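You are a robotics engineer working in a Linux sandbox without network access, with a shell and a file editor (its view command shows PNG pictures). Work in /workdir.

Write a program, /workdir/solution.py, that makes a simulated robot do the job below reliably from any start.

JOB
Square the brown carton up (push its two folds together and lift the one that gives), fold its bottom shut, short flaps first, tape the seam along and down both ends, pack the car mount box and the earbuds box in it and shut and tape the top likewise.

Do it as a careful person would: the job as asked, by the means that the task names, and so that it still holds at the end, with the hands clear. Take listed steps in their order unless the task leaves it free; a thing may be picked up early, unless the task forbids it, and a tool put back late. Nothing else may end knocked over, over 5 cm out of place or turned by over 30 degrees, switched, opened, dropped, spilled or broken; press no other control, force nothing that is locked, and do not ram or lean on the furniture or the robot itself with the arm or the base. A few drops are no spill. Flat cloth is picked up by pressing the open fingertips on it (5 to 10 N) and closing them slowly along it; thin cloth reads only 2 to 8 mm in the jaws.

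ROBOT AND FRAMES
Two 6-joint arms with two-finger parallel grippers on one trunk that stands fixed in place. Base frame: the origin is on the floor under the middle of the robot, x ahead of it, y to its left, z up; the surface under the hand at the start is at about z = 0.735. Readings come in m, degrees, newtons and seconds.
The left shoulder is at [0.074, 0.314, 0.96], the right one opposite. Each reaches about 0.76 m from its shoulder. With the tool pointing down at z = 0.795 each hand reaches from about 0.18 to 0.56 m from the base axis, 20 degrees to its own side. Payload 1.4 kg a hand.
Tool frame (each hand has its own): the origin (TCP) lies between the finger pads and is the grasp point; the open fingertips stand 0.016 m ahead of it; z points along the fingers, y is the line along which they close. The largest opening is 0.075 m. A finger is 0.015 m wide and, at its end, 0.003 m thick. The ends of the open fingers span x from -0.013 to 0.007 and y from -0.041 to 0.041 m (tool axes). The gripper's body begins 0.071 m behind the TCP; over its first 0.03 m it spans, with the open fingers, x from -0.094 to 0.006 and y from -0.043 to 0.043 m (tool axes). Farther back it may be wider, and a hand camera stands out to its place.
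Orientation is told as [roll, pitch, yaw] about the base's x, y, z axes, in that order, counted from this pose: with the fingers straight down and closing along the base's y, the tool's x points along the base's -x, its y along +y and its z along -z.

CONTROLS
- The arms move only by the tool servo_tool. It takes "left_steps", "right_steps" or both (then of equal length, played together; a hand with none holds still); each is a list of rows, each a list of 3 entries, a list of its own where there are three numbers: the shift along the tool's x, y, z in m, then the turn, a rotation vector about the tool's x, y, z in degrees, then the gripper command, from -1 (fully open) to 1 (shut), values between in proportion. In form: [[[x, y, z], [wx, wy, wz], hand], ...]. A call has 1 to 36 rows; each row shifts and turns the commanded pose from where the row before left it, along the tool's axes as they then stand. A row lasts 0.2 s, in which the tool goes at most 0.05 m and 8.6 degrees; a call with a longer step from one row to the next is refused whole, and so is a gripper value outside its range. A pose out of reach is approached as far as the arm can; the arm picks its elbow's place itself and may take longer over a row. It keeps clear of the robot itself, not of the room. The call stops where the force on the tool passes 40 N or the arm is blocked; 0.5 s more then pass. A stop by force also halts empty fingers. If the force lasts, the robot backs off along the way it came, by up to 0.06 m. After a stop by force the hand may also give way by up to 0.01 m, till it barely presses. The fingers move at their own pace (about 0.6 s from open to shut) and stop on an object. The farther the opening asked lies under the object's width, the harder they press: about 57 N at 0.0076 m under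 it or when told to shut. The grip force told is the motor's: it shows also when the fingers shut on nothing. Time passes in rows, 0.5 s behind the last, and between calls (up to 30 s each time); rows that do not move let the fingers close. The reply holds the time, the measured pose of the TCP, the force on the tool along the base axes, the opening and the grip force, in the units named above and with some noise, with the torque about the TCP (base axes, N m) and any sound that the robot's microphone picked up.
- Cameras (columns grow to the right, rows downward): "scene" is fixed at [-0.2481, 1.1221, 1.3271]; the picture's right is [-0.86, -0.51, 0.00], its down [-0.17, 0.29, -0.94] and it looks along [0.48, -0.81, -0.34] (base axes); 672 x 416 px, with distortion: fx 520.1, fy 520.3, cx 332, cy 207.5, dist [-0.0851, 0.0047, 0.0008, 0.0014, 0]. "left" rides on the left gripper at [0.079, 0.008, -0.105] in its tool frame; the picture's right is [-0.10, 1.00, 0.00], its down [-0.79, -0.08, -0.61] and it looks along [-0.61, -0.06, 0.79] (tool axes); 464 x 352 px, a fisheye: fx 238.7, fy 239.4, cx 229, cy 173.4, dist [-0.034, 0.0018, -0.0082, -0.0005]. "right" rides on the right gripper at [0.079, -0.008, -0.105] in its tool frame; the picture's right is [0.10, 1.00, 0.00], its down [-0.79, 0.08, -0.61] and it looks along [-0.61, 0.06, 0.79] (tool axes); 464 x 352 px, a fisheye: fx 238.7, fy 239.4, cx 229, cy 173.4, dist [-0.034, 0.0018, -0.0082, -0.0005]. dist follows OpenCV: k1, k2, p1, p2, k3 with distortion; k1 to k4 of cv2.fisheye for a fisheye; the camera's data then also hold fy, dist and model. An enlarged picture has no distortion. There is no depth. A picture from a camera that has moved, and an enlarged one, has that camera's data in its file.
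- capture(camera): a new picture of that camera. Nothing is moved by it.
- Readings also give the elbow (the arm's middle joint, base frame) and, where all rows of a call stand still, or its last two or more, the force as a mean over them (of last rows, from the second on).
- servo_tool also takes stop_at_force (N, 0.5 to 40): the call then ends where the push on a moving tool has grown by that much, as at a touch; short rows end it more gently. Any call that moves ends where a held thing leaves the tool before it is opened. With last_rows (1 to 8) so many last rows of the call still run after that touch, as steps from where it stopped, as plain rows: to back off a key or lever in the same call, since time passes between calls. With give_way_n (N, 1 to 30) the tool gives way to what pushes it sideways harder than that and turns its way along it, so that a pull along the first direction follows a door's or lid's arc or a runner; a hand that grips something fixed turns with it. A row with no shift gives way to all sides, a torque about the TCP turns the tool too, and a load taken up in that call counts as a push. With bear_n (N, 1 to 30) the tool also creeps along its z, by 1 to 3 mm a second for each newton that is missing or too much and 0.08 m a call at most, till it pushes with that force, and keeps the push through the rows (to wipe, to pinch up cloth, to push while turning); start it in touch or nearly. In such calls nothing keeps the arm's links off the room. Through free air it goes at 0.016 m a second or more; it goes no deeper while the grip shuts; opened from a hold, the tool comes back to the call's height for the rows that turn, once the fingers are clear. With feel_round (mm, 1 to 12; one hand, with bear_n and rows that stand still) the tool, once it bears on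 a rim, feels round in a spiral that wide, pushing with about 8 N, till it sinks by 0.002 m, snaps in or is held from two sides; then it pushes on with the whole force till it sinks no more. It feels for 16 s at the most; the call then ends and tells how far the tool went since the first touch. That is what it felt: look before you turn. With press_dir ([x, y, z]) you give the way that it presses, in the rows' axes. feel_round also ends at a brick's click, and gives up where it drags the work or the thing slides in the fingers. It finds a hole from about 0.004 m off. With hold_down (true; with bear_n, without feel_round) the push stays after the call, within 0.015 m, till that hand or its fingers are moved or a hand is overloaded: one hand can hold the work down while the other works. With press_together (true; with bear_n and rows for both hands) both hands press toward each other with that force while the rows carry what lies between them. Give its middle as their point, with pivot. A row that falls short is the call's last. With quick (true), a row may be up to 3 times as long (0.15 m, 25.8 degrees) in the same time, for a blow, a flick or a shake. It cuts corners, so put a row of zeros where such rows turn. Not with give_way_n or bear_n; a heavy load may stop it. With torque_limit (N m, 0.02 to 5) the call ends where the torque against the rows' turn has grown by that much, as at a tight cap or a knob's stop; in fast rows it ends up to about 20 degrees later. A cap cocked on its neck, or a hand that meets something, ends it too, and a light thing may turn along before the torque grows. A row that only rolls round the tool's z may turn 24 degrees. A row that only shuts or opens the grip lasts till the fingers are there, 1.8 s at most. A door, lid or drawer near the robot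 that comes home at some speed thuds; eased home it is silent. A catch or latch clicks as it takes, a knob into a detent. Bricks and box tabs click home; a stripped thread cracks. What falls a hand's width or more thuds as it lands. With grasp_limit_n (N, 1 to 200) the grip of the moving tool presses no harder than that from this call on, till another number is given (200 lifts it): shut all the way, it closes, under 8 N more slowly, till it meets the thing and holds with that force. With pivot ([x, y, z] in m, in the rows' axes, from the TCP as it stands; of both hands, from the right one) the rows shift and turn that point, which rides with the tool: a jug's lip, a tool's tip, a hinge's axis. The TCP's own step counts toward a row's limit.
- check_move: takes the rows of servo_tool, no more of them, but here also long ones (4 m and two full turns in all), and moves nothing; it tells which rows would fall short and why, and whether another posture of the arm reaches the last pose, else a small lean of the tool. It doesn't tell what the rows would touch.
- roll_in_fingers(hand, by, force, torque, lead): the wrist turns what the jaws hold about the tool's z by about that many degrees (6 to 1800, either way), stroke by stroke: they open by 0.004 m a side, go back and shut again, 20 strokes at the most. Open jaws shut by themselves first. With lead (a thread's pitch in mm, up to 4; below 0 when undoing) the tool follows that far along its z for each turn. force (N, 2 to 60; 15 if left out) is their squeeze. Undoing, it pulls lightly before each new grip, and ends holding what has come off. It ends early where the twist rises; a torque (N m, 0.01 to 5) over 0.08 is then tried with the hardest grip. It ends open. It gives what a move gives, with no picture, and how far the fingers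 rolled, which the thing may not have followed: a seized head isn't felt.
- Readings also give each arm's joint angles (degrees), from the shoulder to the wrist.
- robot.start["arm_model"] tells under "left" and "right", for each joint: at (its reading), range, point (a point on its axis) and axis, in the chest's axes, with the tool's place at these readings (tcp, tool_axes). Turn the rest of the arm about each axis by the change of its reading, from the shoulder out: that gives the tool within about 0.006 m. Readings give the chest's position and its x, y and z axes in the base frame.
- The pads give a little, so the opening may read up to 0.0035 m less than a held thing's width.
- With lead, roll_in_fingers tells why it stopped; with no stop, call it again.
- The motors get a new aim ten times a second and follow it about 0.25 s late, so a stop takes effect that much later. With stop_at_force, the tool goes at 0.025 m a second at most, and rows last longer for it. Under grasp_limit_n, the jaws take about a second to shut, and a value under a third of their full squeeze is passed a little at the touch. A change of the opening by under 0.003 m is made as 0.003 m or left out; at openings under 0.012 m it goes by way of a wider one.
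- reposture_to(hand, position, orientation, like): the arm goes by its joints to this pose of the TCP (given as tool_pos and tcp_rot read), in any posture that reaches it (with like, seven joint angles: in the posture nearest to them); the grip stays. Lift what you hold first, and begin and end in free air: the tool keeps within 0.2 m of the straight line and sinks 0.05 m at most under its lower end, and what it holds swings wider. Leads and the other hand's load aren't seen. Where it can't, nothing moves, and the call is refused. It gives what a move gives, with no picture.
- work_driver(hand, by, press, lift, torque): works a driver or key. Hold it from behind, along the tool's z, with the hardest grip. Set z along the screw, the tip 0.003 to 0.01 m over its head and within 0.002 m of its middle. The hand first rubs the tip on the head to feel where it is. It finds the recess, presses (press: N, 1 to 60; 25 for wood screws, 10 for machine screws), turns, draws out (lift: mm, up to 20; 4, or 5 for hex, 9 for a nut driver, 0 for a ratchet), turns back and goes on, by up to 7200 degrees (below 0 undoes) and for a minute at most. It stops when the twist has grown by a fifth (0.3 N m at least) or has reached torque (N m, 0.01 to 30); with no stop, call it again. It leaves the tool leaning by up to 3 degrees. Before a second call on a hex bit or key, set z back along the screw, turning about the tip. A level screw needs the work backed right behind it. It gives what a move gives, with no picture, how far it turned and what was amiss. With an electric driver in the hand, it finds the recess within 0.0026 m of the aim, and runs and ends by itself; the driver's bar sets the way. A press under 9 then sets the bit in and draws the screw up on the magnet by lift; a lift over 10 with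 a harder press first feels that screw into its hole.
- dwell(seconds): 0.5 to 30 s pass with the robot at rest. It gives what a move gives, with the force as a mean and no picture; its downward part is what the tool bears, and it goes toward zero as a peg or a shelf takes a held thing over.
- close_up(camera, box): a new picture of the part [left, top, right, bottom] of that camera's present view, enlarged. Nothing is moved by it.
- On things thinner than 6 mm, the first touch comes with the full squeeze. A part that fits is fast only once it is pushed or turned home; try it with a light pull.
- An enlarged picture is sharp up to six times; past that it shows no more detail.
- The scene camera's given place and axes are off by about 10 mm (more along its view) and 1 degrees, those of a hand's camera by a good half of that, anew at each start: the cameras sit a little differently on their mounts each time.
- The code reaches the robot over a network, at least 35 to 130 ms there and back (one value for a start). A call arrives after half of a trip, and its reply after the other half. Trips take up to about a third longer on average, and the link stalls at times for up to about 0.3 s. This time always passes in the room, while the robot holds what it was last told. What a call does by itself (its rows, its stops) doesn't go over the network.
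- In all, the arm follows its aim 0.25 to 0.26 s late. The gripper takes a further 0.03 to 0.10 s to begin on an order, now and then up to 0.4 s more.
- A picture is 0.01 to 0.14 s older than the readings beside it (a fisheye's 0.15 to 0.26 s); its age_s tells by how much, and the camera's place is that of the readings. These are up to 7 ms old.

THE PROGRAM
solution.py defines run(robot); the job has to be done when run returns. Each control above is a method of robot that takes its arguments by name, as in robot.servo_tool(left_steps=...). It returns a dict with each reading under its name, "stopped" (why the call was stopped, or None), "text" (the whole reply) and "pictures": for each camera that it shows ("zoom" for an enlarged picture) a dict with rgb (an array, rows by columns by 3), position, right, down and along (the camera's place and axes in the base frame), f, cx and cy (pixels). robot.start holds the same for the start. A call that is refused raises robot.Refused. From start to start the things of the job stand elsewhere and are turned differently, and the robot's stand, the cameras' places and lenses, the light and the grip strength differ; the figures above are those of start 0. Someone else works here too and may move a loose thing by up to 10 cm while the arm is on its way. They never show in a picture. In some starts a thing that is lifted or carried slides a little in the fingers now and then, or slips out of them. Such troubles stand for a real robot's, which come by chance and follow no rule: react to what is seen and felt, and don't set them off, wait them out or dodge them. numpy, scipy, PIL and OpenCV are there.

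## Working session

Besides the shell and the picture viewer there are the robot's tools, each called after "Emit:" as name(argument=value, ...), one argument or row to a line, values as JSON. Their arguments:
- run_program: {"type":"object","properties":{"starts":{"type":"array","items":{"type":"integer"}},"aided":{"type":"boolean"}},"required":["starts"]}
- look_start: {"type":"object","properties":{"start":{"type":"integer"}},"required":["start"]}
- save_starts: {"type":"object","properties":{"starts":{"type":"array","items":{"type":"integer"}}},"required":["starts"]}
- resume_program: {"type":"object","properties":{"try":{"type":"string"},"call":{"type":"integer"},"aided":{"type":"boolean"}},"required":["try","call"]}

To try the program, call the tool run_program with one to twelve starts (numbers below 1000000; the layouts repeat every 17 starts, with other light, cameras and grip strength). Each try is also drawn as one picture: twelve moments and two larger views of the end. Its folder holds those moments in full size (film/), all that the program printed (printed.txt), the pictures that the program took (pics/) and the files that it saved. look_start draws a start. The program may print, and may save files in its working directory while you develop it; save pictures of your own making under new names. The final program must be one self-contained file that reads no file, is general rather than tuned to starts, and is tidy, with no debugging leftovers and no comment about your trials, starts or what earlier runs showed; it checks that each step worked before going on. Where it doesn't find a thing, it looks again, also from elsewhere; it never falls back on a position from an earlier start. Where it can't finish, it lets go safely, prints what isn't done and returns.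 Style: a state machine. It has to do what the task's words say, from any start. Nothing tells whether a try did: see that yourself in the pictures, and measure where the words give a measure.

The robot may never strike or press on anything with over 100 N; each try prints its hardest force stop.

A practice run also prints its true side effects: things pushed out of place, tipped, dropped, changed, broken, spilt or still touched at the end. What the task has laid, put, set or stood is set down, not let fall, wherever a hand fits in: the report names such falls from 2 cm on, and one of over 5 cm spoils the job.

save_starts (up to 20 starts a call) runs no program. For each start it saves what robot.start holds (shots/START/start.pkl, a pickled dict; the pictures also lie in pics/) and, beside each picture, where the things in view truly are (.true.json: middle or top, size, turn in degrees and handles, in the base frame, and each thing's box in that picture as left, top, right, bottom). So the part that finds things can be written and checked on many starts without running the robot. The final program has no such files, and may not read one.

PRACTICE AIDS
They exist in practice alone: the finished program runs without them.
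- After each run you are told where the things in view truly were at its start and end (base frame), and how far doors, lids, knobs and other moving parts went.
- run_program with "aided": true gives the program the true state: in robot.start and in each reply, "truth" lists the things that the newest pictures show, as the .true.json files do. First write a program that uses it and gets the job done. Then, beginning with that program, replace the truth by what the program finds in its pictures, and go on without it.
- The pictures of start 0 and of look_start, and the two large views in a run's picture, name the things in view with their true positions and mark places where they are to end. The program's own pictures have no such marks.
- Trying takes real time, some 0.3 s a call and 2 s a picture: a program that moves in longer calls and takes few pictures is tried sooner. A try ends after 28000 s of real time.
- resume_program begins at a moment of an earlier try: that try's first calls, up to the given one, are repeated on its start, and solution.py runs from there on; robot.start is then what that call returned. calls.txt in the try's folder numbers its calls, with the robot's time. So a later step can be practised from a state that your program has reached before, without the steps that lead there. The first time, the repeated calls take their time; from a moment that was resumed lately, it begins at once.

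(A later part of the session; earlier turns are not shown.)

View /workdir/v/scenes0.png

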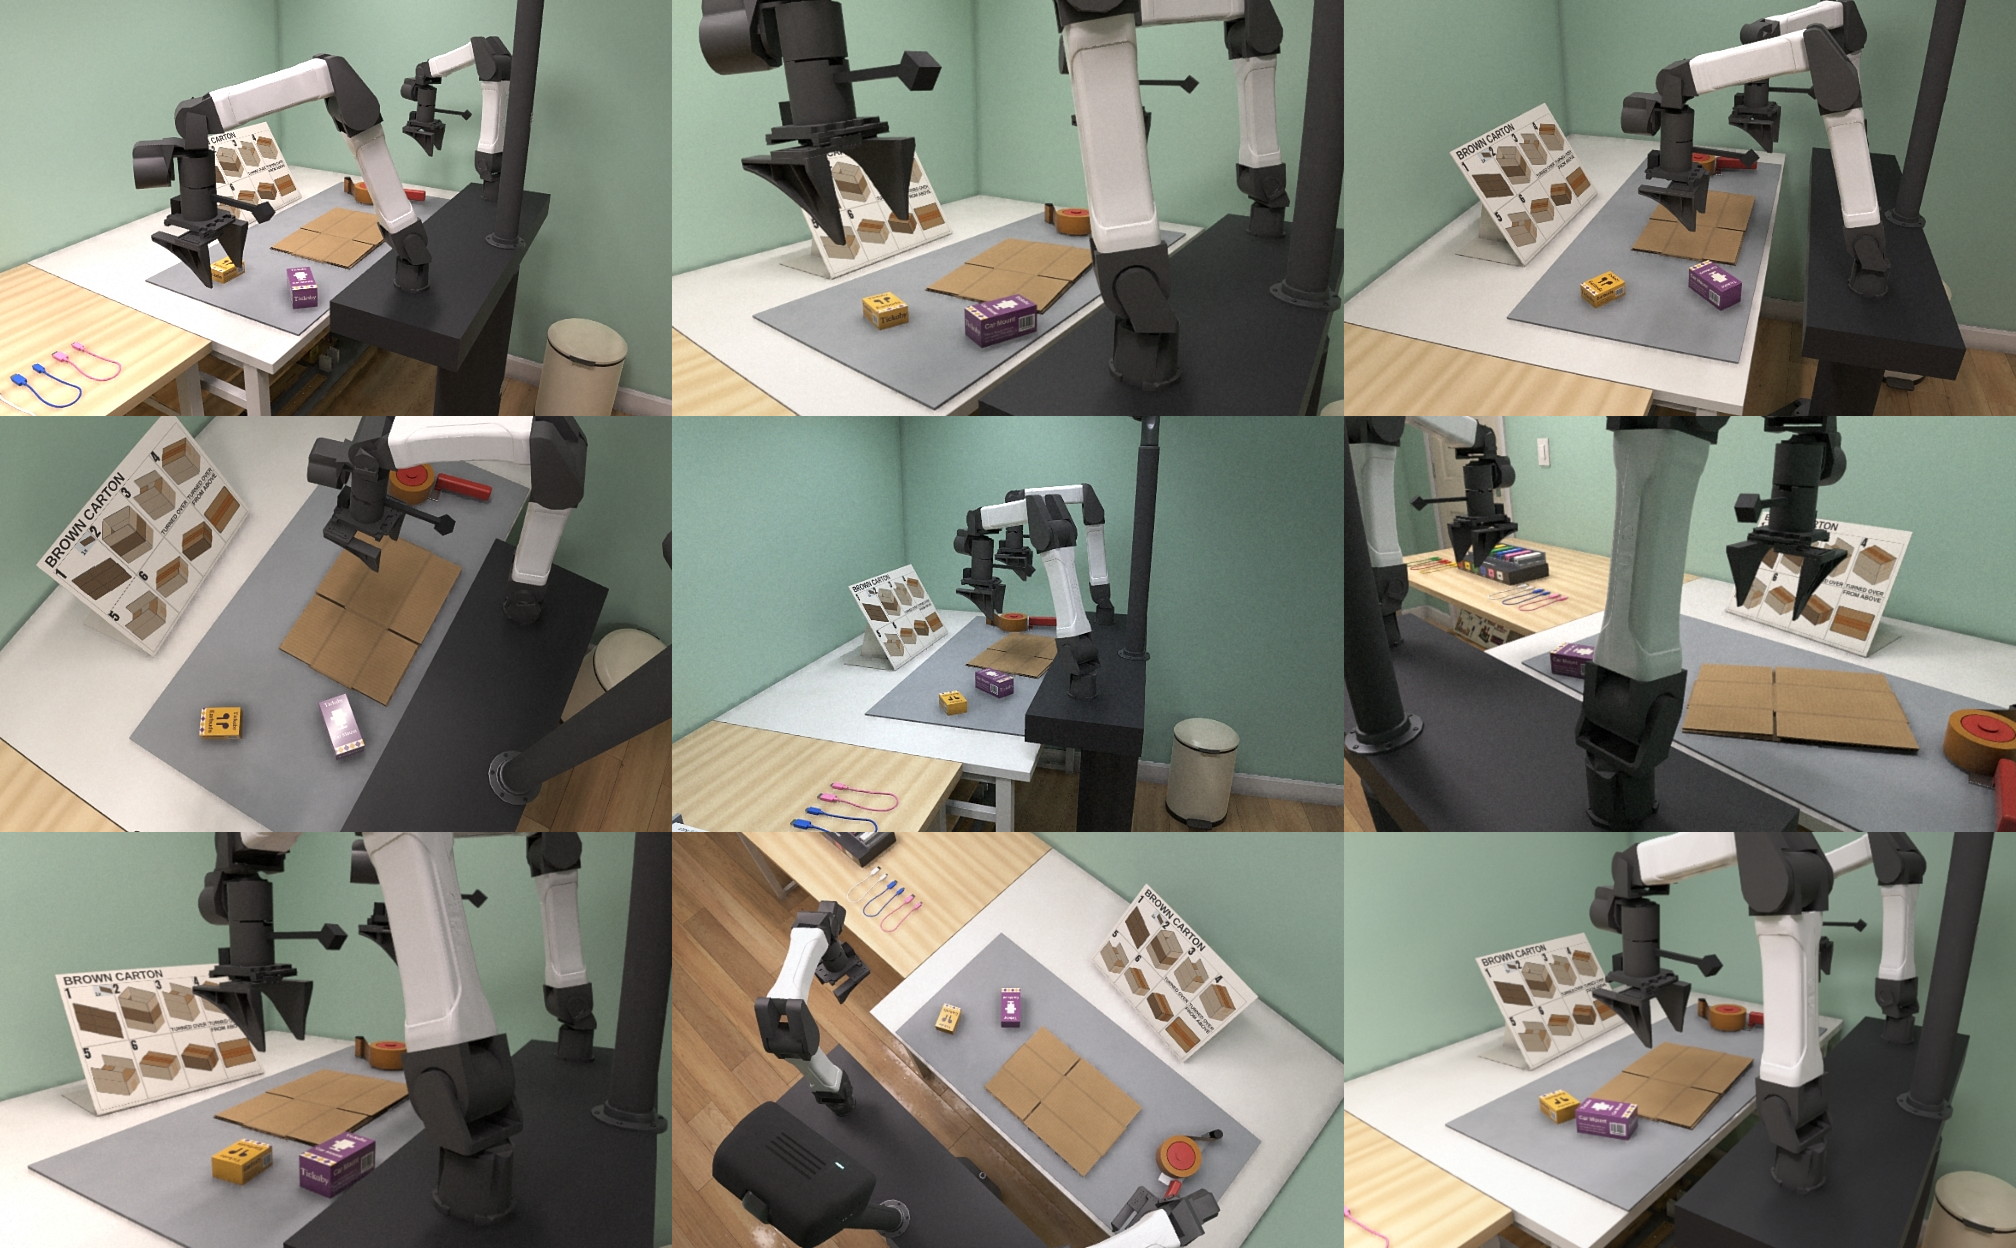

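View /workdir/v/scenes1.png

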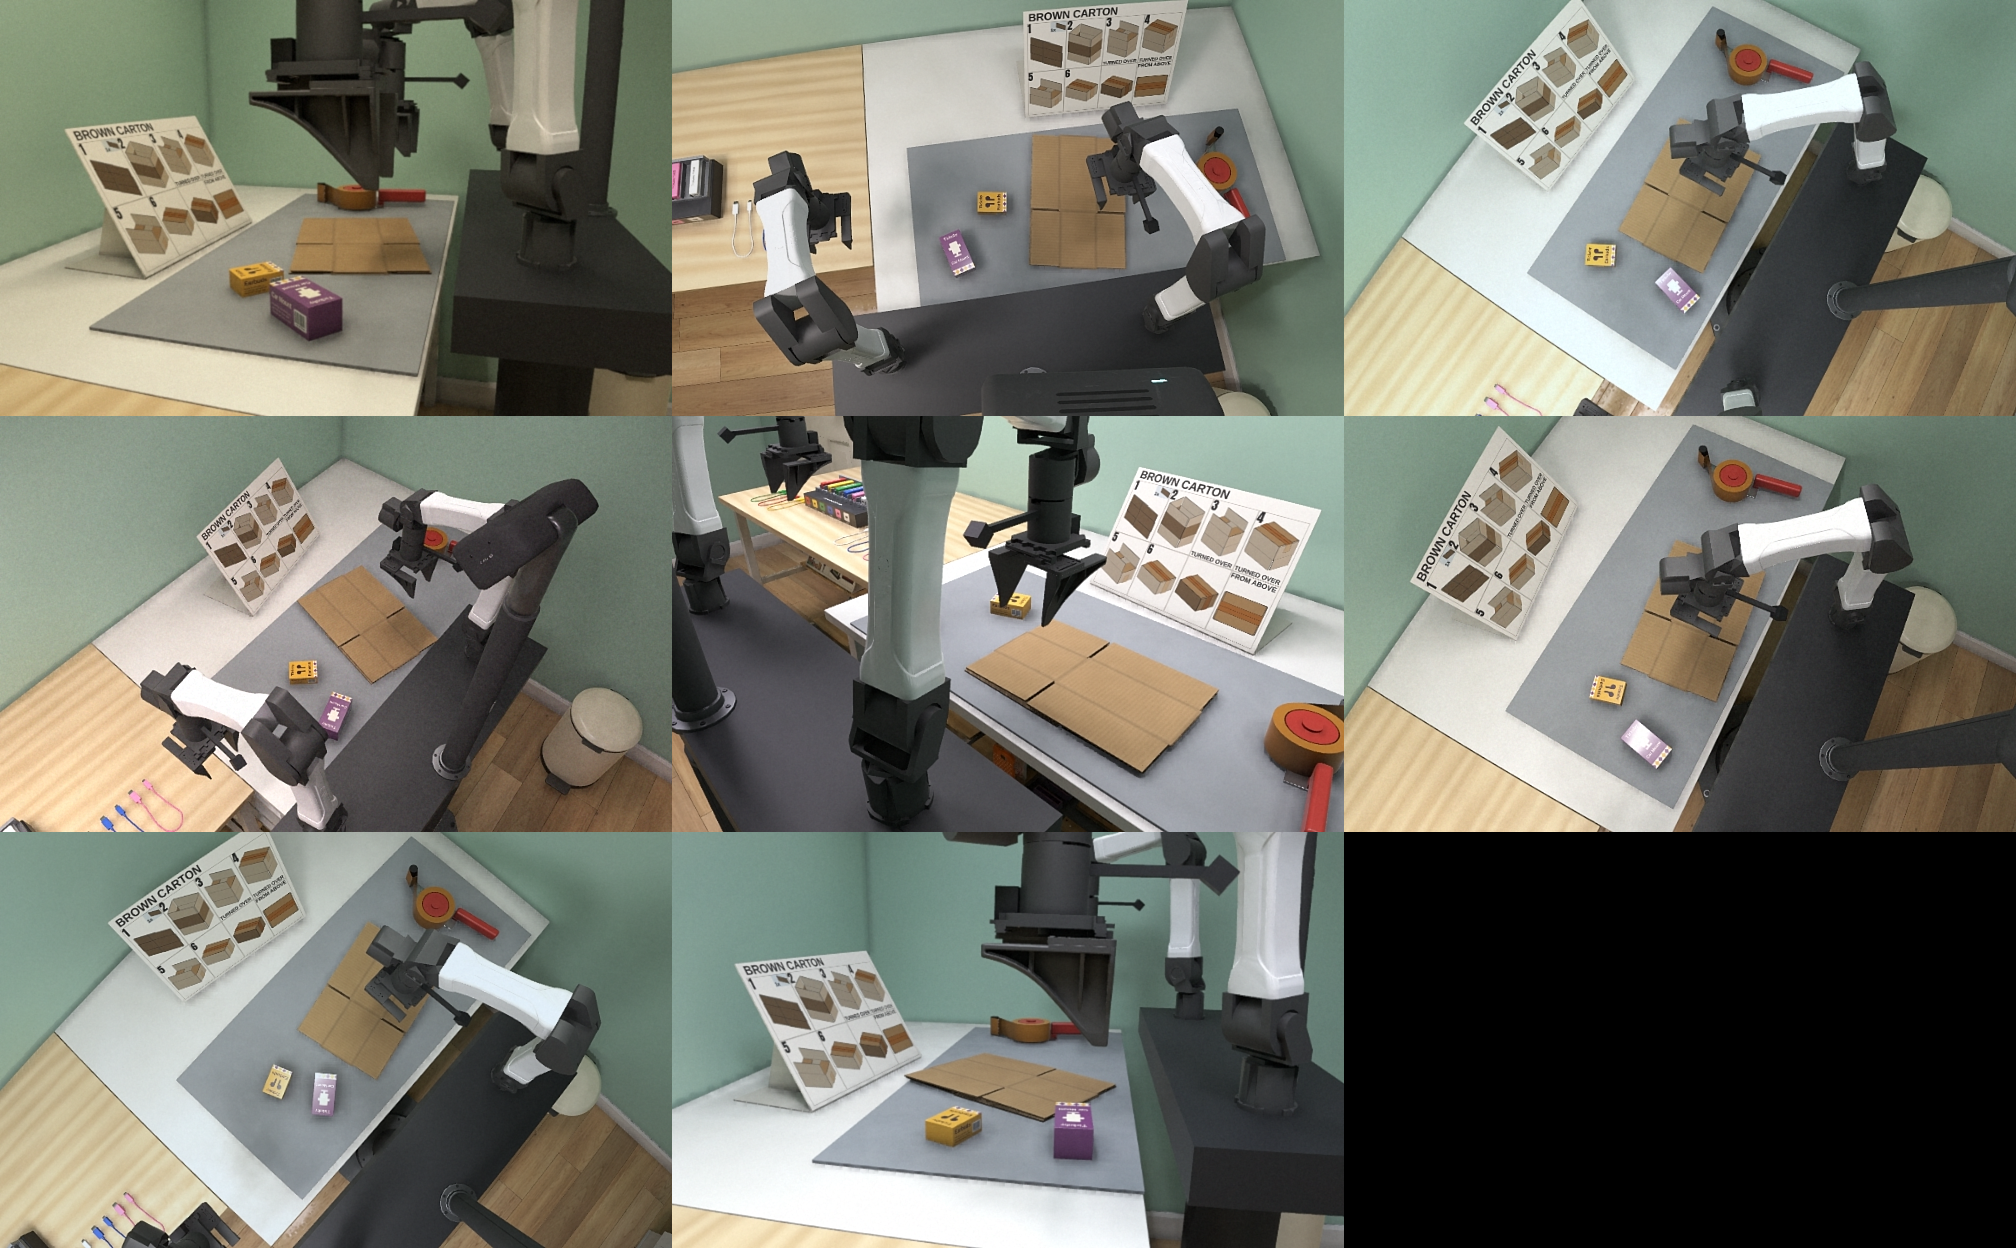

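```bash
cd /workdir && python3 -c "
import json,pickle,numpy as np
for s in range(17):
    T={}
    for c in ['scene','left','right']:
        for t in json.load(open(f'shots/{s}/pics/000_{c}.true.json'))['things']:
            T[t['name']]=t
    o=f'{s:2d} '
    for n in ['brown carton','packing board','car mount box','earbuds box','red tape gun']:
        if n in T: o+=f\"{n[:5]} {T[n]['centre'][:2]} {T[n]['yaw']:.0f} {T[n]['size'] if n=='brown carton' else ''}| \"
    print(o, [n for n in T if 'carton' not in n and n not in ['packing board','car mount box','earbuds box','red tape gun']][:3])
"
```

```text
 0 brown [0.435, -0.01] -90 [0.22, 0.101, 0.004]| car m [0.335, 0.272] -138 | earbu [0.555, 0.281] 176 | red t [0.479, -0.436] 10 |  ['short pink lead', 'short blue lead', 'narrow pink plug']
 1 brown [0.494, -0.053] -80 [0.22, 0.101, 0.004]| packi [0.543, -0.145] -90 | car m [0.368, 0.131] 159 | earbu [0.564, 0.208] -107 |  []
 2 brown [0.44, -0.005] -91 [0.22, 0.101, 0.004]| packi [0.489, -0.08] -91 | car m [0.344, 0.224] 51 | earbu [0.566, 0.289] 146 |  []
 3 brown [0.328, -0.148] -90 [0.22, 0.101, 0.004]| packi [0.378, -0.223] -90 | car m [0.257, 0.044] -131 | earbu [0.46, 0.151] 121 |  ['short pink lead', 'narrow pink plug', 'short blue lead']
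 4 brown [0.335, -0.168] -101 [0.22, 0.101, 0.004]| packi [0.393, -0.18] -89 | car m [0.334, 0.076] -123 | earbu [0.406, 0.219] 39 | red t [0.391, -0.531] 11 |  []
 5 brown [0.491, -0.187] -61 [0.22, 0.101, 0.004]| packi [0.536, -0.216] -91 | car m [0.366, 0.139] -159 | earbu [0.404, 0.02] 107 | red t [0.525, -0.566] 9 |  ['short pink lead']
 6 brown [0.494, -0.051] -91 [0.22, 0.101, 0.004]| packi [0.485, -0.13] -90 | car m [0.302, 0.129] 174 | earbu [0.431, 0.185] 5 |  []
 7 brown [0.486, -0.017] -90 [0.22, 0.101, 0.004]| car m [0.583, 0.193] 132 | earbu [0.436, 0.303] 115 | red t [0.533, -0.442] 10 |  []
 8 brown [0.475, 0.018] -83 [0.22, 0.101, 0.004]| packi [0.531, -0.126] -89 | car m [0.473, 0.197] -72 | earbu [0.594, 0.204] 74 | red t [0.531, -0.477] 11 |  []
 9 brown [0.363, -0.016] -76 [0.22, 0.101, 0.004]| packi [0.432, -0.097] -90 | car m [0.369, 0.296] 50 | earbu [0.487, 0.193] -43 |  ['short pink lead', 'short blue lead', 'narrow pink plug']
10 brown [0.321, -0.188] -11 [0.22, 0.101, 0.004]| packi [0.381, -0.247] -90 | car m [0.289, 0.134] -74 | earbu [0.412, 0.028] -9 |  ['short pink lead', 'narrow pink plug']
11 brown [0.402, 0.007] -86 [0.22, 0.101, 0.004]| packi [0.435, -0.145] -90 | car m [0.302, 0.176] -105 | earbu [0.517, 0.202] -61 |  ['short pink lead', 'short blue lead', 'narrow pink plug']
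12 brown [0.327, -0.257] -14 [0.22, 0.101, 0.004]| packi [0.387, -0.32] -89 | car m [0.261, 0.039] 18 | earbu [0.416, -0.012] -47 |  ['short pink lead', 'narrow pink plug', 'wide pink plug']
13 brown [0.487, -0.161] -89 [0.22, 0.101, 0.004]| packi [0.538, -0.236] -89 | car m [0.374, 0.132] -52 | earbu [0.58, 0.041] -157 |  []
14 brown [0.368, -0.108] -85 [0.22, 0.101, 0.004]| packi [0.435, -0.246] -91 | car m [0.334, 0.151] -102 | earbu [0.473, 0.083] 105 |  ['short pink lead', 'short blue lead', 'narrow pink plug']
15 brown [0.418, -0.184] -80 [0.22, 0.101, 0.004]| packi [0.445, -0.228] -90 | car m [0.355, 0.022] 37 | earbu [0.466, 0.079] 21 |  ['short pink lead', 'narrow pink plug', 'short blue lead']
16 brown [0.378, -0.056] -30 [0.22, 0.101, 0.004]| packi [0.425, -0.178] -90 | car m [0.293, 0.186] 4 | earbu [0.478, 0.186] -22 | red t [0.42, -0.529] 10 |  ['short pink lead', 'short blue lead', 'narrow pink plug']
```

```bash
cd /workdir && python3 -c "
import mujoco; print(mujoco.__version__)" ; python3 -m pip list 2>/dev/null | head -40
cat > solution.py <<'E'
import numpy as np, cv2
def run(robot):
    print([m for m in dir(robot) if not m.startswith('_')])
    print(robot.start.keys())
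    for t in robot.start.get('truth',[]): print(t)
    for name,box in [('card',[410,50,660,240]),('gun',[560,270,672,416])]:
        r=robot.close_up(camera='scene',box=box)
        print(r['text'])
        print({k:v for k,v in r['pictures']['zoom'].items() if k!='rgb'}, r['pictures']['zoom']['rgb'].shape)
    r=robot.servo_tool(left_steps=[[[0,0,0],[0,0,0],-1]]*2)
    print(r['text']); print(r.keys(), r['pictures'].keys())
    r=robot.check_move(left_steps=[[[0,0,0.5],[0,0,0],-1]])
    print(r)
    r=robot.dwell(seconds=0.5)
    print(r)
E
```

```text
3.10.0
```

Emit:
run_program(
  starts=[13],
  aided=true,
)

```text
start 13: the program ran to its end; ended at 2 s after 5 calls; force stops 0; side effects: none; picture: runs/002_start13/film.png
truly, at the start (base frame, m): brown carton middle [0.487, -0.161, 0.743], turned -89.0 degrees; car mount box middle [0.374, 0.132, 0.765], turned -52.0 degrees; brown carton inside top [0.443, -0.162, 0.819], turned -89.0 degrees; earbuds box middle [0.58, 0.041, 0.757], turned -157.0 degrees; brown carton back bottom flap middle [0.4, -0.312, 0.752], turned to 0.0 degrees (shut 90.0, open 0.0); brown carton front bottom flap middle [0.399, -0.162, 0.743], turned to 0.0 degrees (shut 90.0, open 0.0); brown carton left bottom flap middle [0.402, -0.127, 0.749], turned to 0.0 degrees (shut 90.0, open 0.0); brown carton right bottom flap middle [0.404, -0.347, 0.745], turned to -0.0 degrees (shut 90.0, open 0.0); brown carton back wall middle [0.489, -0.311, 0.752], turned to 178.0 degrees (shut 90.0, open 0.0); brown carton left wall middle [0.487, -0.126, 0.749], turned to 2.0 degrees (shut 90.0, open 0.0); brown carton right wall middle [0.489, -0.346, 0.745], turned to 2.0 degrees (shut 90.0, open 0.0); packing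 board middle [0.538, -0.236, 0.738], turned -89.0 degrees; brown carton back top flap middle [0.578, -0.31, 0.752], turned to 0.0 degrees (shut 90.0, open 0.0); brown carton front top flap middle [0.576, -0.16, 0.743], turned to 0.0 degrees (shut 90.0, open 0.0); brown carton left top flap middle [0.572, -0.125, 0.749], turned to 0.0 degrees (shut 90.0, open 0.0); brown carton right top flap middle [0.574, -0.345, 0.745], turned to -0.0 degrees (shut 90.0, open 0.0)
truly, at the end (base frame, m): brown carton middle [0.487, -0.161, 0.743], turned -89.0 degrees; car mount box middle [0.374, 0.132, 0.765], turned -52.0 degrees; brown carton inside top [0.443, -0.162, 0.819], turned -89.0 degrees; earbuds box middle [0.58, 0.041, 0.757], turned -157.0 degrees; brown carton back bottom flap middle [0.4, -0.312, 0.752], turned to 0.0 degrees (shut 90.0, open 0.0); brown carton front bottom flap middle [0.399, -0.162, 0.743], turned to 0.0 degrees (shut 90.0, open 0.0); brown carton left bottom flap middle [0.402, -0.127, 0.749], turned to 0.0 degrees (shut 90.0, open 0.0); brown carton right bottom flap middle [0.404, -0.347, 0.745], turned to -0.0 degrees (shut 90.0, open 0.0); brown carton back wall middle [0.489, -0.311, 0.752], turned to 178.0 degrees (shut 90.0, open 0.0); brown carton left wall middle [0.487, -0.126, 0.749], turned to 2.0 degrees (shut 90.0, open 0.0); brown carton right wall middle [0.489, -0.346, 0.745], turned to 2.0 degrees (shut 90.0, open 0.0); packing board middle [0.538, -0.236, 0.738], turned -89.0 degrees; brown carton back top flap middle [0.578, -0.31, 0.752], turned to 0.0 degrees (shut 90.0, open 0.0); brown carton front top flap middle [0.576, -0.16, 0.743], turned to 0.0 degrees (shut 90.0, open 0.0); brown carton left top flap middle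 [0.572, -0.125, 0.749], turned to 0.0 degrees (shut 90.0, open 0.0); brown carton right top flap middle [0.574, -0.345, 0.745], turned to -0.0 degrees (shut 90.0, open 0.0)
truly, parts that move: brown carton back bottom flap turns from 90 (shut) to 0 (open) degrees: 0 at the start, 0 to 0 on the way, 0 at the end; brown carton front bottom flap turns from 90 (shut) to 0 (open) degrees: 0 at the start, 0 to 0 on the way, 0 at the end; brown carton left bottom flap turns from 90 (shut) to 0 (open) degrees: 0 at the start, 0 to 0 on the way, 0 at the end; brown carton right bottom flap turns from 90 (shut) to 0 (open) degrees: -0 at the start, -0 to -0 on the way, -0 at the end; brown carton back wall turns from 90 (shut) to 0 (open) degrees: 178 at the start, 178 to 178 on the way, 178 at the end; brown carton left wall turns from 90 (shut) to 0 (open) degrees: 2 at the start, 2 to 2 on the way, 2 at the end; brown carton right wall turns from 90 (shut) to 0 (open) degrees: 2 at the start, 2 to 2 on the way, 2 at the end; brown carton back top flap turns from 90 (shut) to 0 (open) degrees: 0 at the start, 0 to 0 on the way, 0 at the end
.4, -0.312, 0.752], 'handles': [[0.371, -0.348, 0.752]], 'moves': 'turns', 'axis': [0.01, -1.0, 0.0], 'pivot': [0.438, -0.312, 0.752], 'now': 0.0, 'shut_open': [90.0, 0.0]}, {'name': 'brown carton front bottom flap', 'centre': [0.399, -0.162, 0.743], 'handles': [[0.368, -0.127, 0.743]], 'moves': 'turns', 'axis': [-0.01, 1.0, 0.0], 'pivot': [0.437, -0.162, 0.743], 'now': 0.0, 'shut_open': [90.0, 0.0]}, {'name': 'brown carton left bottom flap', 'centre': [0.402, -0.127, 0.749], 'handles': [[0.373, -0.151, 0.75]], 'moves': 'turns', 'axis': [0.01, -1.0, 0.03], 'pivot': [0.44, -0.127, 0.749], 'now': 0.0, 'shut_open': [90.0, 0.0]}, {'name': 'brown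 carton right bottom flap', 'centre': [0.404, -0.347, 0.745], 'handles': [[0.374, -0.323, 0.745]], 'moves': 'turns', 'axis': [-0.01, 1.0, -0.03], 'pivot': [0.443, -0.347, 0.745], 'now': -0.0, 'shut_open': [90.0, 0.0]}, {'name': 'brown carton back wall', 'centre': [0.489, -0.311, 0.752], 'moves': 'turns', 'axis': [-1.0, -0.01, 0.0], 'pivot': [0.49, -0.421, 0.75], 'now': 178.0, 'shut_open': [90.0, 0.0]}, {'name': 'brown carton left wall', 'centre': [0.487, -0.126, 0.749], 'moves': 'turns', 'axis': [-1.0, -0.01, 0.0], 'pivot': [0.488, -0.201, 0.75], 'now': 2.0, 'shut_open': [90.0, 0.0]}, {'name': 'brown carton right wall', 'centre': [0.489, -0.346, 0.745], 'moves': 'turns', 'axis': [-1.0, -0.01, 0.0], 'pivot': [0.489, -0.271, 0.744], 'now': 2.0, 'shut_open': [90.0, 0.0]}, {'name': 'packing board', 'centre': [0.538, -0.236, 0.738], 'size': [0.98, 0.46, 0.006], 'yaw': -89.0, 'tilt': 0, 'foot_top_z': [0.735, 0.741]}, {'name': 'brown carton back top flap', 'centre': [0.578, -0.31, 0.752], 'handles': [[0.608, -0.31, 0.752]], 'moves': 'turns', 'axis': [-0.01, 1.0, 0.0], 'pivot': [0.54, -0.311, 0.752], 'now': 0.0, 'shut_open': [90.0, 0.0]}, {'name': 'brown carton front top flap', 'centre': [0.576, -0.16, 0.743], 'handles': [[0.606, -0.16, 0.743]], 'moves': 'turns', 'axis': [0.01, -1.0, 0.0], 'pivot': [0.538, -0.161, 0.743], 'now': 0.0, 'shut_open': [90.0, 0.0]}, {'name': 'brown carton left top flap', 'centre': [0.572, -0.125, 0.749], 'handles': [[0.602, -0.125, 0.749]], 'moves': 'turns', 'axis': [-0.01, 1.0, -0.03], 'pivot': [0.534, -0.126, 0.749], 'now': 0.0, 'shut_open': [90.0, 0.0]}, {'name': 'brown carton right top flap', 'centre': [0.574, -0.345, 0.745], 'handles': [[0.604, -0.345, 0.745]], 'moves': 'turns', 'axis': [0.01, -1.0, 0.03], 'pivot': [0.536, -0.346, 0.745], 'now':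 -0.0, 'shut_open': [90.0, 0.0]}], 'pictures': {}}
```

```bash
cd /workdir && ls -R runs | head -50; cut -c1-600 runs/002_start13/printed.txt | grep -v "^{'name" | head -90; cat runs/002_start13/calls.txt
```

```text
runs:
002_start13

runs/002_start13:
calls.txt
film
film.png
pics
printed.txt
solution.py

runs/002_start13/film:
00_0s.png
01_0s.png
02_0s.png
03_0s.png
04_0s.png
05_0s.png
06_2s.png
07_2s.png
08_2s.png
09_2s.png
10_2s.png
11_2s.png

runs/002_start13/pics:
000_left.json
000_left.png
000_right.json
000_right.png
000_scene.json
000_scene.png
001_zoom.json
001_zoom.png
002_zoom.json
002_zoom.png
['Refused', 'start']
dict_keys(['stopped', 'text', 'time_s', 'left_tool_pos', 'left_tcp_rot', 'left_wrist_force', 'left_torque', 'left_opening', 'left_finger_force', 'left_joint angles', 'left_elbow', 'right_tool_pos', 'right_tcp_rot', 'right_wrist_force', 'right_torque', 'right_opening', 'right_finger_force', 'right_joint angles', 'right_elbow', 'chest position', 'chest axes', 'truth', 'pictures', 'arm_model'])
2.09 times; it has an f, cx and cy of its own
{'position': array([-0.1186, -0.6278,  1.2766]), 'right': array([ 0.7063, -0.7079,  0.    ]), 'down': array([-0.3485, -0.3477, -0.8705]), 'along': array([ 0.6162,  0.6148, -0.4922]), 'f': 1037.6, 'cx': -89.7, 'cy': 345.7, 'age_s': 0.096} (416, 672, 3)
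2.65 times; it has an f, cx and cy of its own
{'position': array([-0.1186, -0.6278,  1.2766]), 'right': array([ 0.7063, -0.7079,  0.    ]), 'down': array([-0.3485, -0.3477, -0.8705]), 'along': array([ 0.6162,  0.6148, -0.4922]), 'f': 1315.0, 'cx': -293.4, 'cy': -168.3, 'age_s': 0.089} (416, 672, 3)
time_s: 1.1
left_tool_pos: [0.2842, 0.4272, 1.0]
left_tcp_rot: [0.9, 0.9, 0.2]
left_wrist_force: [0.4, -0.2, -0.6]
left_mean force: [0.07, 0.0, -0.19]
left_torque: [0.0, -0.01, 0.0]
left_opening: 0.075
left_finger_force: 0.0
left_joint angles: [-24.7, 5.8, 0.0, 94.1, 80.5, 91.2, -24.5]
left_elbow: [0.1031, 0.32, 1.223]
right_tool_pos: [0.3256, -0.2242, 0.9552]
right_tcp_rot: [0.9, -0.6, 0.1]
right_wrist_force: [-0.1, -0.5, -0.7]
right_mean force: [0.07, -0.16, 0.17]
right_torque: [0.01, 0.0, 0.01]
right_opening: 0.075
right_finger_force: 0.0
right_joint angles: [13.4, 9.7, 0.0, 99.6, 69.9, 89.3, 13.3]
right_elbow: [0.123, -0.2849, 1.2199]
left joints allow a turn about the tool's z of: [90.0, -150.0]
chest position: [-0.0002, 0.0001, 0.9602]
chest axes: [[1.0, 0.0, 0.0], [0.0, 1.0, 0.0], [0.0, 0.0, 1.0]]
dict_keys(['stopped', 'text', 'time_s', 'left_tool_pos', 'left_tcp_rot', 'left_wrist_force', 'left_mean force', 'left_torque', 'left_opening', 'left_finger_force', 'left_joint angles', 'left_elbow', 'right_tool_pos', 'right_tcp_rot', 'right_wrist_force', 'right_mean force', 'right_torque', 'right_opening', 'right_finger_force', 'right_joint angles', 'right_elbow', "left joints allow a turn about the tool's z of", 'chest position', 'chest axes', 'truth', 'pictures']) dict_keys([])
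{'stopped': None, 'text': 'every row is in reach', 'every row is in reach': '', 'truth': [{'name': 'brown carton', 'centre': [0.487, -0.161, 0.743], 'size': [0.22, 0.101, 0.004], 'yaw': -89.0, 'tilt': 0, 'foot_top_z': [0.741, 0.744]}, {'name': 'car mount box', 'centre': [0.374, 0.132, 0.765], 'size': [0.055, 0.105, 0.048], 'yaw': -52.0, 'tilt': 0, 'foot_top_z': [0.741, 0.789]}, {'name': 'brown carton inside', 'top': [0.443, -0.162, 0.819], 'size': [0.208, 0.138], 'yaw': -89.0}, {'name': 'earbuds box', 'centre': [0.58, 0.041, 0.757], 'size': [0.054, 0.075, 0.032], 'yaw': -157.0, 'tilt': 0, 'foo
{'stopped': None, 'text': 'time_s: 2.2\nleft_tool_pos: [0.2842, 0.4272, 1.0]\nleft_tcp_rot: [0.9, 0.9, 0.2]\nleft_wrist_force: [0.2, 0.1, 0.3]\nleft_mean force: [-0.09, 0.0, 0.01]\nleft_torque: [0.0, 0.03, 0.03]\nleft_opening: 0.075\nleft_finger_force: 0.1\nleft_joint angles: [-24.7, 5.8, 0.0, 94.1, 80.5, 91.2, -24.5]\nleft_elbow: [0.1031, 0.32, 1.223]\nright_tool_pos: [0.3256, -0.2242, 0.9552]\nright_tcp_rot: [0.9, -0.6, 0.1]\nright_wrist_force: [-0.4, -0.4, -0.2]\nright_mean force: [0.11, -0.14, -0.26]\nright_torque: [0.0, 0.0, 0.02]\nright_opening: 0.075\nright_finger_force: 0.0\nright_join
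1 0.0 s close_up
2 0.1 s close_up
3 1.1 s servo_tool
4 1.1 s check_move
5 2.2 s dwell
```

View /workdir/runs/002_start13/pics/001_zoom.png

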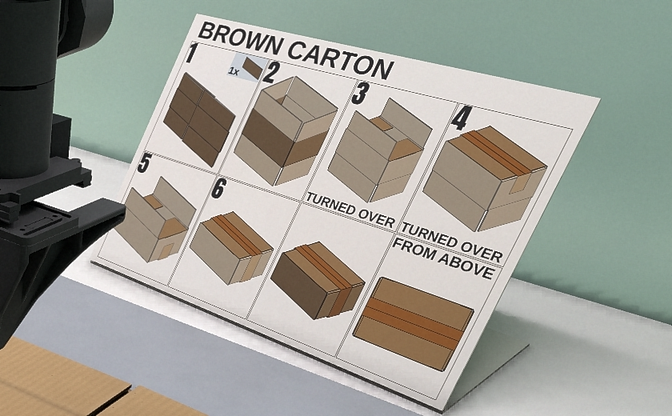

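View /workdir/runs/002_start13/film.png

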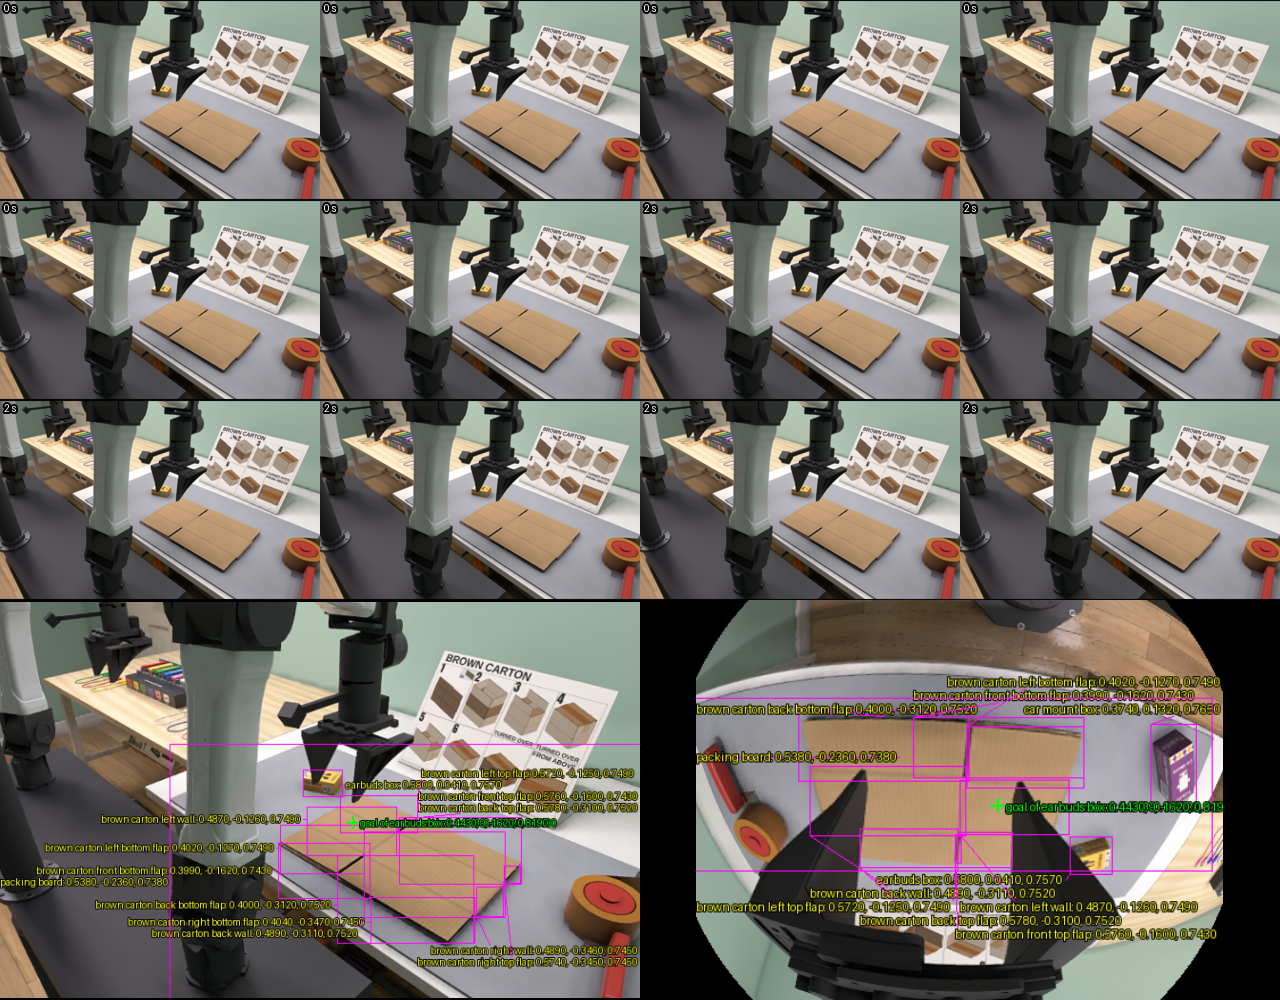

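```bash
mkdir -p /workdir/src && cd /workdir && cat > src/x_lib.py <<'E'
import numpy as np, cv2, time
from scipy.spatial.transform import Rotation as Rot
np.set_printoptions(precision=4, suppress=True, linewidth=200)
R0 = np.diag([-1.0, 1.0, -1.0])
def A(*a): return np.array(a, float)
def rpy(r, p, y): return Rot.from_euler('xyz', [r, p, y], degrees=True).as_matrix() @ R0
def to_rpy(R): return Rot.from_matrix(R @ R0).as_euler('xyz', degrees=True)
def rv(v): return Rot.from_rotvec(np.radians(v)).as_matrix()
def to_rv(R): return np.degrees(Rot.from_matrix(R).as_rotvec())
def Rz(a): return rv([0,0,a])
def Ry(a): return rv([0,a,0])
def Rx(a): return rv([a,0,0])
def unit(v): return np.asarray(v,float)/np.linalg.norm(v)
class Bot:
    def __init__(s, robot):
        s.r = robot; s.last = robot.start; s.truth = {}
        s.grip = {h: (-1.0 if robot.start[h+'_opening']>0.07 else 1.0) for h in ('left','right')}
        s.cmd = {h: s.pose(h) for h in ('left','right')}
        s.note(robot.start)
    def note(s, rep):
        if 'left_tool_pos' in rep: s.last = rep
        for t in rep.get('truth', []) or []: s.truth[t['name'].replace('brown carton ','')] = t
        return rep
    def pose(s, h): return np.array(s.last[h+'_tool_pos']), rpy(*s.last[h+'_tcp_rot'])
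    def show(s, tag='', hands=('left','right')):
        for h in hands:
            L=s.last
            print(f"{tag} t={L['time_s']} {h[0]} p={L[h+'_tool_pos']} r={L[h+'_tcp_rot']} F={L[h+'_wrist_force']} o={L[h+'_opening']} d={np.round((s.pose(h)[0]-s.cmd[h][0])*1000,1)} q={[round(x) for x in L[h+'_joint angles']]}", L['stopped'] or '')
    def rows(s, h, path, n):
        p, R = s.cmd[h]; out = []
        for (p1, R1, g) in path:
            out.append([(R.T @ (p1 - p)).tolist(), to_rv(R.T @ R1).tolist(), float(g)])
            p, R = p1, R1
        return out
    def play(s, paths, **kw):
        n = max(len(v) for v in paths.values())
        paths = {h: list(v) + [v[-1]]*(n-len(v)) for h, v in paths.items()}
        for i in range(0, n, 36):
            args = {h+'_steps': s.rows(h, v[i:i+36], 0) for h, v in paths.items()}
            rep = s.note(s.r.servo_tool(**args, **kw))
            for h, v in paths.items():
                e = v[i:i+36][-1]; s.cmd[h] = e[:2]; s.grip[h] = e[2]
            if rep['stopped']:
                print('STOPPED', rep['stopped'])
                for h in paths: s.cmd[h] = s.pose(h)
                break
        return rep
    def line(s, h, p=None, R=None, g=None, v=0.03, w=7.0, n=None, start=None):
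        p0, Ra = start or s.cmd[h]
        p = p0 if p is None else np.array(p, float); R = Ra if R is None else R
        g = s.grip[h] if g is None else g
        d = to_rv(Ra.T @ R)
        n = n or max(1, int(np.ceil(max(np.linalg.norm(p-p0)/v, np.linalg.norm(d)/w))))
        return [(p0 + (p-p0)*k/n, Ra @ rv(d*k/n), g) for k in range(1, n+1)]
    def go(s, h, p=None, R=None, g=None, v=0.03, w=7.0, n=None, **kw):
        return s.play({h: s.line(h, p, R, g, v, w, n)}, **kw)
    def go2(s, L, Rr, v=0.03, w=7.0, **kw):
        n = max(len(s.line('left', *L, v=v, w=w)), len(s.line('right', *Rr, v=v, w=w)))
        return s.play({'left': s.line('left', *L, n=n), 'right': s.line('right', *Rr, n=n)}, **kw)
    def cap(s, c): return s.note(s.r.capture(camera=c))['pictures'][c]
    def zoom(s, c, box): return s.note(s.r.close_up(camera=c, box=[int(b) for b in box]))['pictures']['zoom']
def project(cam, P):
    P = np.atleast_2d(P) - cam['position']
    x, y, z = P @ cam['right'], P @ cam['down'], P @ cam['along']
    d = cam.get('dist'); fy = cam.get('fy', cam['f'])
    if d is None: a, b = x/z, y/z
    elif cam['model'] == 'fisheye':
        r = np.hypot(x, y) + 1e-12; t = np.arctan2(r, z); t2 = t*t
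        k = t*(1+t2*(d[0]+t2*(d[1]+t2*(d[2]+t2*d[3]))))/r; a, b = x*k, y*k
    else:
        x, y = x/z, y/z; r2 = x*x+y*y; k = 1+r2*(d[0]+r2*(d[1]+r2*d[4]))
        a = x*k+2*d[2]*x*y+d[3]*(r2+2*x*x); b = y*k+d[2]*(r2+2*y*y)+2*d[3]*x*y
    return np.stack([cam['cx']+cam['f']*a, cam['cy']+fy*b], -1)
E
cat > mk.sh <<'E'
#!/bin/bash
cat src/x_lib.py "$@" > solution.py
E
chmod +x mk.sh
cat > src/e1.py <<'E'
def run(robot):
    b = Bot(robot)
    b.show('start')
    h='right'
    g = A(0.479,-0.436,0.77)
    def look(p,R,tgt,half=90):
        b.go(h,p,R); b.show('m',[h])
        b.go(h,n=2); b.show('still',[h])
        c=b.cap(h); u=project(c,tgt)[0]
        b.zoom(h,[max(0,u[0]-half*1.3),max(0,u[1]-half),min(464,u[0]+half*1.3),min(352,u[1]+half)])
    look(A(0.50,-0.436,0.88),rpy(0,25,0),g,130)
    look(A(0.45,-0.54,0.85),rpy(30,15,0),g,110)
    b.go(h,A(0.45,-0.44,0.92),rpy(0,0,0))
    look(A(0.50,-0.30,0.82),rpy(0,0,-90),g,110)
    look(A(0.45,-0.56,0.82),rpy(0,0,70),g,110) if b.go(h,A(0.45,-0.44,0.92),rpy(0,0,0)) else 0
    print(b.truth['red tape gun'])
E
./mk.sh src/e1.py
```

```text
(no output)
```

Emit:
run_program(
  starts=[0],
  aided=true,
)

```text
start 0: the program ran to its end; ended at 19 s after 18 calls; force stops 0; side effects: none; picture: runs/003_start0/film.png
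truly, at the start (base frame, m): brown carton middle [0.435, -0.01, 0.743], turned -90.0 degrees; car mount box middle [0.335, 0.272, 0.765], turned -138.0 degrees; brown carton inside top [0.39, -0.01, 0.819], turned -90.0 degrees; earbuds box middle [0.555, 0.281, 0.757], turned 176.0 degrees; red tape gun middle [0.479, -0.436, 0.77], turned 10.0 degrees; brown carton right bottom flap middle [0.35, -0.196, 0.745], turned to -0.0 degrees (shut 90.0, open 0.0); brown carton back bottom flap middle [0.346, -0.16, 0.752], turned to 0.0 degrees (shut 90.0, open 0.0); short pink lead middle [0.519, 0.688, 0.737]; brown carton back wall middle [0.435, -0.16, 0.752], turned to 178.0 degrees (shut 90.0, open 0.0); short blue lead middle [0.519, 0.773, 0.737]; narrow pink plug middle [0.602, 0.669, 0.739], turned -90.0 degrees; brown carton back top flap middle [0.524, -0.16, 0.752], turned to 0.0 degrees (shut 90.0, open 0.0); wide pink plug middle [0.601, 0.709, 0.739], turned -90.0 degrees; short white lead middle [0.519, 0.858, 0.737]; narrow blue plug middle [0.602, 0.754, 0.739], turned -90.0 degrees; wide blue plug middle [0.601, 0.794, 0.739], turned -90.0 degrees
truly, at the end (base frame, m): brown carton middle [0.435, -0.01, 0.743], turned -90.0 degrees; car mount box middle [0.335, 0.272, 0.765], turned -138.0 degrees; brown carton inside top [0.39, -0.01, 0.819], turned -90.0 degrees; earbuds box middle [0.555, 0.281, 0.757], turned 176.0 degrees; red tape gun middle [0.479, -0.436, 0.77], turned 10.0 degrees; short pink lead middle [0.519, 0.688, 0.737]; brown carton right bottom flap middle [0.35, -0.196, 0.745], turned to -0.0 degrees (shut 90.0, open 0.0); brown carton right wall middle [0.435, -0.196, 0.745], turned to 2.0 degrees (shut 90.0, open 0.0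); short blue lead middle [0.519, 0.773, 0.737]; brown carton back bottom flap middle [0.346, -0.16, 0.752], turned to 0.0 degrees (shut 90.0, open 0.0); brown carton back wall middle [0.435, -0.16, 0.752], turned to 178.0 degrees (shut 90.0, open 0.0); narrow pink plug middle [0.602, 0.669, 0.739], turned -90.0 degrees; brown carton back top flap middle [0.524, -0.16, 0.752], turned to 0.0 degrees (shut 90.0, open 0.0); wide pink plug middle [0.601, 0.709, 0.739], turned -90.0 degrees; short white lead middle [0.519, 0.858, 0.737]; narrow blue plug middle [0.602, 0.754, 0.739], turned -90.0 degrees
truly, parts that move: brown carton right bottom flap turns from 90 (shut) to 0 (open) degrees: -0 at the start, -0 to -0 on the way, -0 at the end; brown carton back bottom flap turns from 90 (shut) to 0 (open) degrees: 0 at the start, 0 to 0 on the way, 0 at the end; brown carton back wall turns from 90 (shut) to 0 (open) degrees: 178 at the start, 178 to 178 on the way, 178 at the end; brown carton back top flap turns from 90 (shut) to 0 (open) degrees: 0 at the start, 0 to 0 on the way, 0 at the end; brown carton right wall turns from 90 (shut) to 0 (open) degrees: 2 at the start, 2 to 2 on the way, 2 at the end; brown carton right top flap turns from 90 (shut) to 0 (open) degrees: -0 at the start, -0 to -0 on the way, -0 at the end; brown carton front bottom flap turns from 90 (shut) to 0 (open) degrees: 0 at the start, 0 to 0 on the way, 0 at the end; brown carton front top flap turns from 90 (shut) to 0 (open) degrees: 0 at the start, 0 to 0 on the way, 0 at the end
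start t=0.0 l p=[0.2773, 0.5748, 0.9569] r=[1.7, 0.1, 0.3] F=[0.3, 0.1, 0.1] o=0.0751 d=[0. 0. 0.] q=[-46, 23, 0, 82, 74, 91, -46] 
start t=0.0 r p=[0.2887, -0.4207, 0.9529] r=[-1.1, 0.6, -0.5] F=[0.2, -0.4, 0.1] o=0.0751 d=[0. 0. 0.] q=[-23, 6, 0, 104, 70, 91, -23] 
m t=1.6 r p=[0.4072, -0.427, 0.9158] r=[-0.4, 12.7, -0.1] F=[-1.7, 0.0, 0.0] o=0.0751 d=[-92.8   9.   35.8] q=[-16, 46, 0, 59, 87, 94, -16] 
still t=2.6 r p=[0.4072, -0.427, 0.9158] r=[-0.4, 12.7, -0.1] F=[-0.5, 0.1, 0.5] o=0.0751 d=[-92.8   9.   35.8] q=[-16, 46, 0, 59, 87, 94, -16] 
m t=4.3 r p=[0.375, -0.4942, 0.8888] r=[17.4, 7.6, 0.0] F=[-3.7, 3.6, -0.2] o=0.0751 d=[-75.   45.8  38.8] q=[-33, 49, 0, 59, 87, 80, -33] 
still t=5.4 r p=[0.3751, -0.4943, 0.8888] r=[17.4, 7.6, 0.0] F=[-2.8, 3.1, -1.3] o=0.0751 d=[-74.9  45.7  38.8] q=[-33, 49, 0, 59, 87, 80, -33] 
m t=10.7 r p=[0.4223, -0.263, 0.8202] r=[7.2, -11.3, -87.8] F=[-0.8, -1.3, 1.6] o=0.0751 d=[-77.7  37.    0.2] q=[4, 23, 0, 114, 36, 102, 91] 
still t=11.7 r p=[0.4226, -0.263, 0.8202] r=[7.3, -11.3, -87.8] F=[0.7, 0.6, 1.1] o=0.0751 d=[-77.4  37.    0.2] q=[4, 23, 0, 114, 36, 102, 91] 
m t=17.8 r p=[0.3809, -0.52, 0.8657] r=[-11.0, 9.2, 71.5] F=[0.0, 0.9, 1.7] o=0.0751 d=[-69.1  40.   45.7] q=[-25, 19, 0, 113, 36, 98, -98] 
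still t=18.8 r p=[0.3808, -0.52, 0.8657] r=[-11.0, 9.2, 71.5] F=[0.1, 0.3, 1.9] o=0.0751 d=[-69.2  40.   45.7] q=[-25, 19, 0, 113, 36, 98, -98] 
{'name': 'red tape gun', 'centre': [0.479, -0.436, 0.77], 'size': [0.307, 0.125, 0.058], 'yaw': 10.0, 'tilt': 0, 'foot_top_z': [0.741, 0.799], 'handles': [[0.39, -0.47, 0.77]]}
```

```bash
cd /workdir && cat > mont.py <<'E'
import sys,cv2,numpy as np,glob
# mont.py out cols scale files...
out,cols,sc=sys.argv[1],int(sys.argv[2]),float(sys.argv[3])
ims=[cv2.imread(f) for f in sys.argv[4:]]
ims=[cv2.resize(i,None,fx=sc,fy=sc,interpolation=cv2.INTER_AREA if sc<1 else cv2.INTER_CUBIC) for i in ims]
H=max(i.shape[0] for i in ims);W=max(i.shape[1] for i in ims)
rows=(len(ims)+cols-1)//cols
M=np.zeros((rows*H,cols*W,3),np.uint8)
for k,(i,f) in enumerate(zip(ims,sys.argv[4:])):
    cv2.putText(i,f.split('/')[-1][:-4],(3,12),0,0.42,(0,255,255),1)
    M[k//cols*H:k//cols*H+i.shape[0],k%cols*W:k%cols*W+i.shape[1]]=i
cv2.imwrite(out,M)
E
python3 mont.py v/a.png 2 1.3 runs/003_start0/pics/*zoom.png
```

```text
(no output)
```

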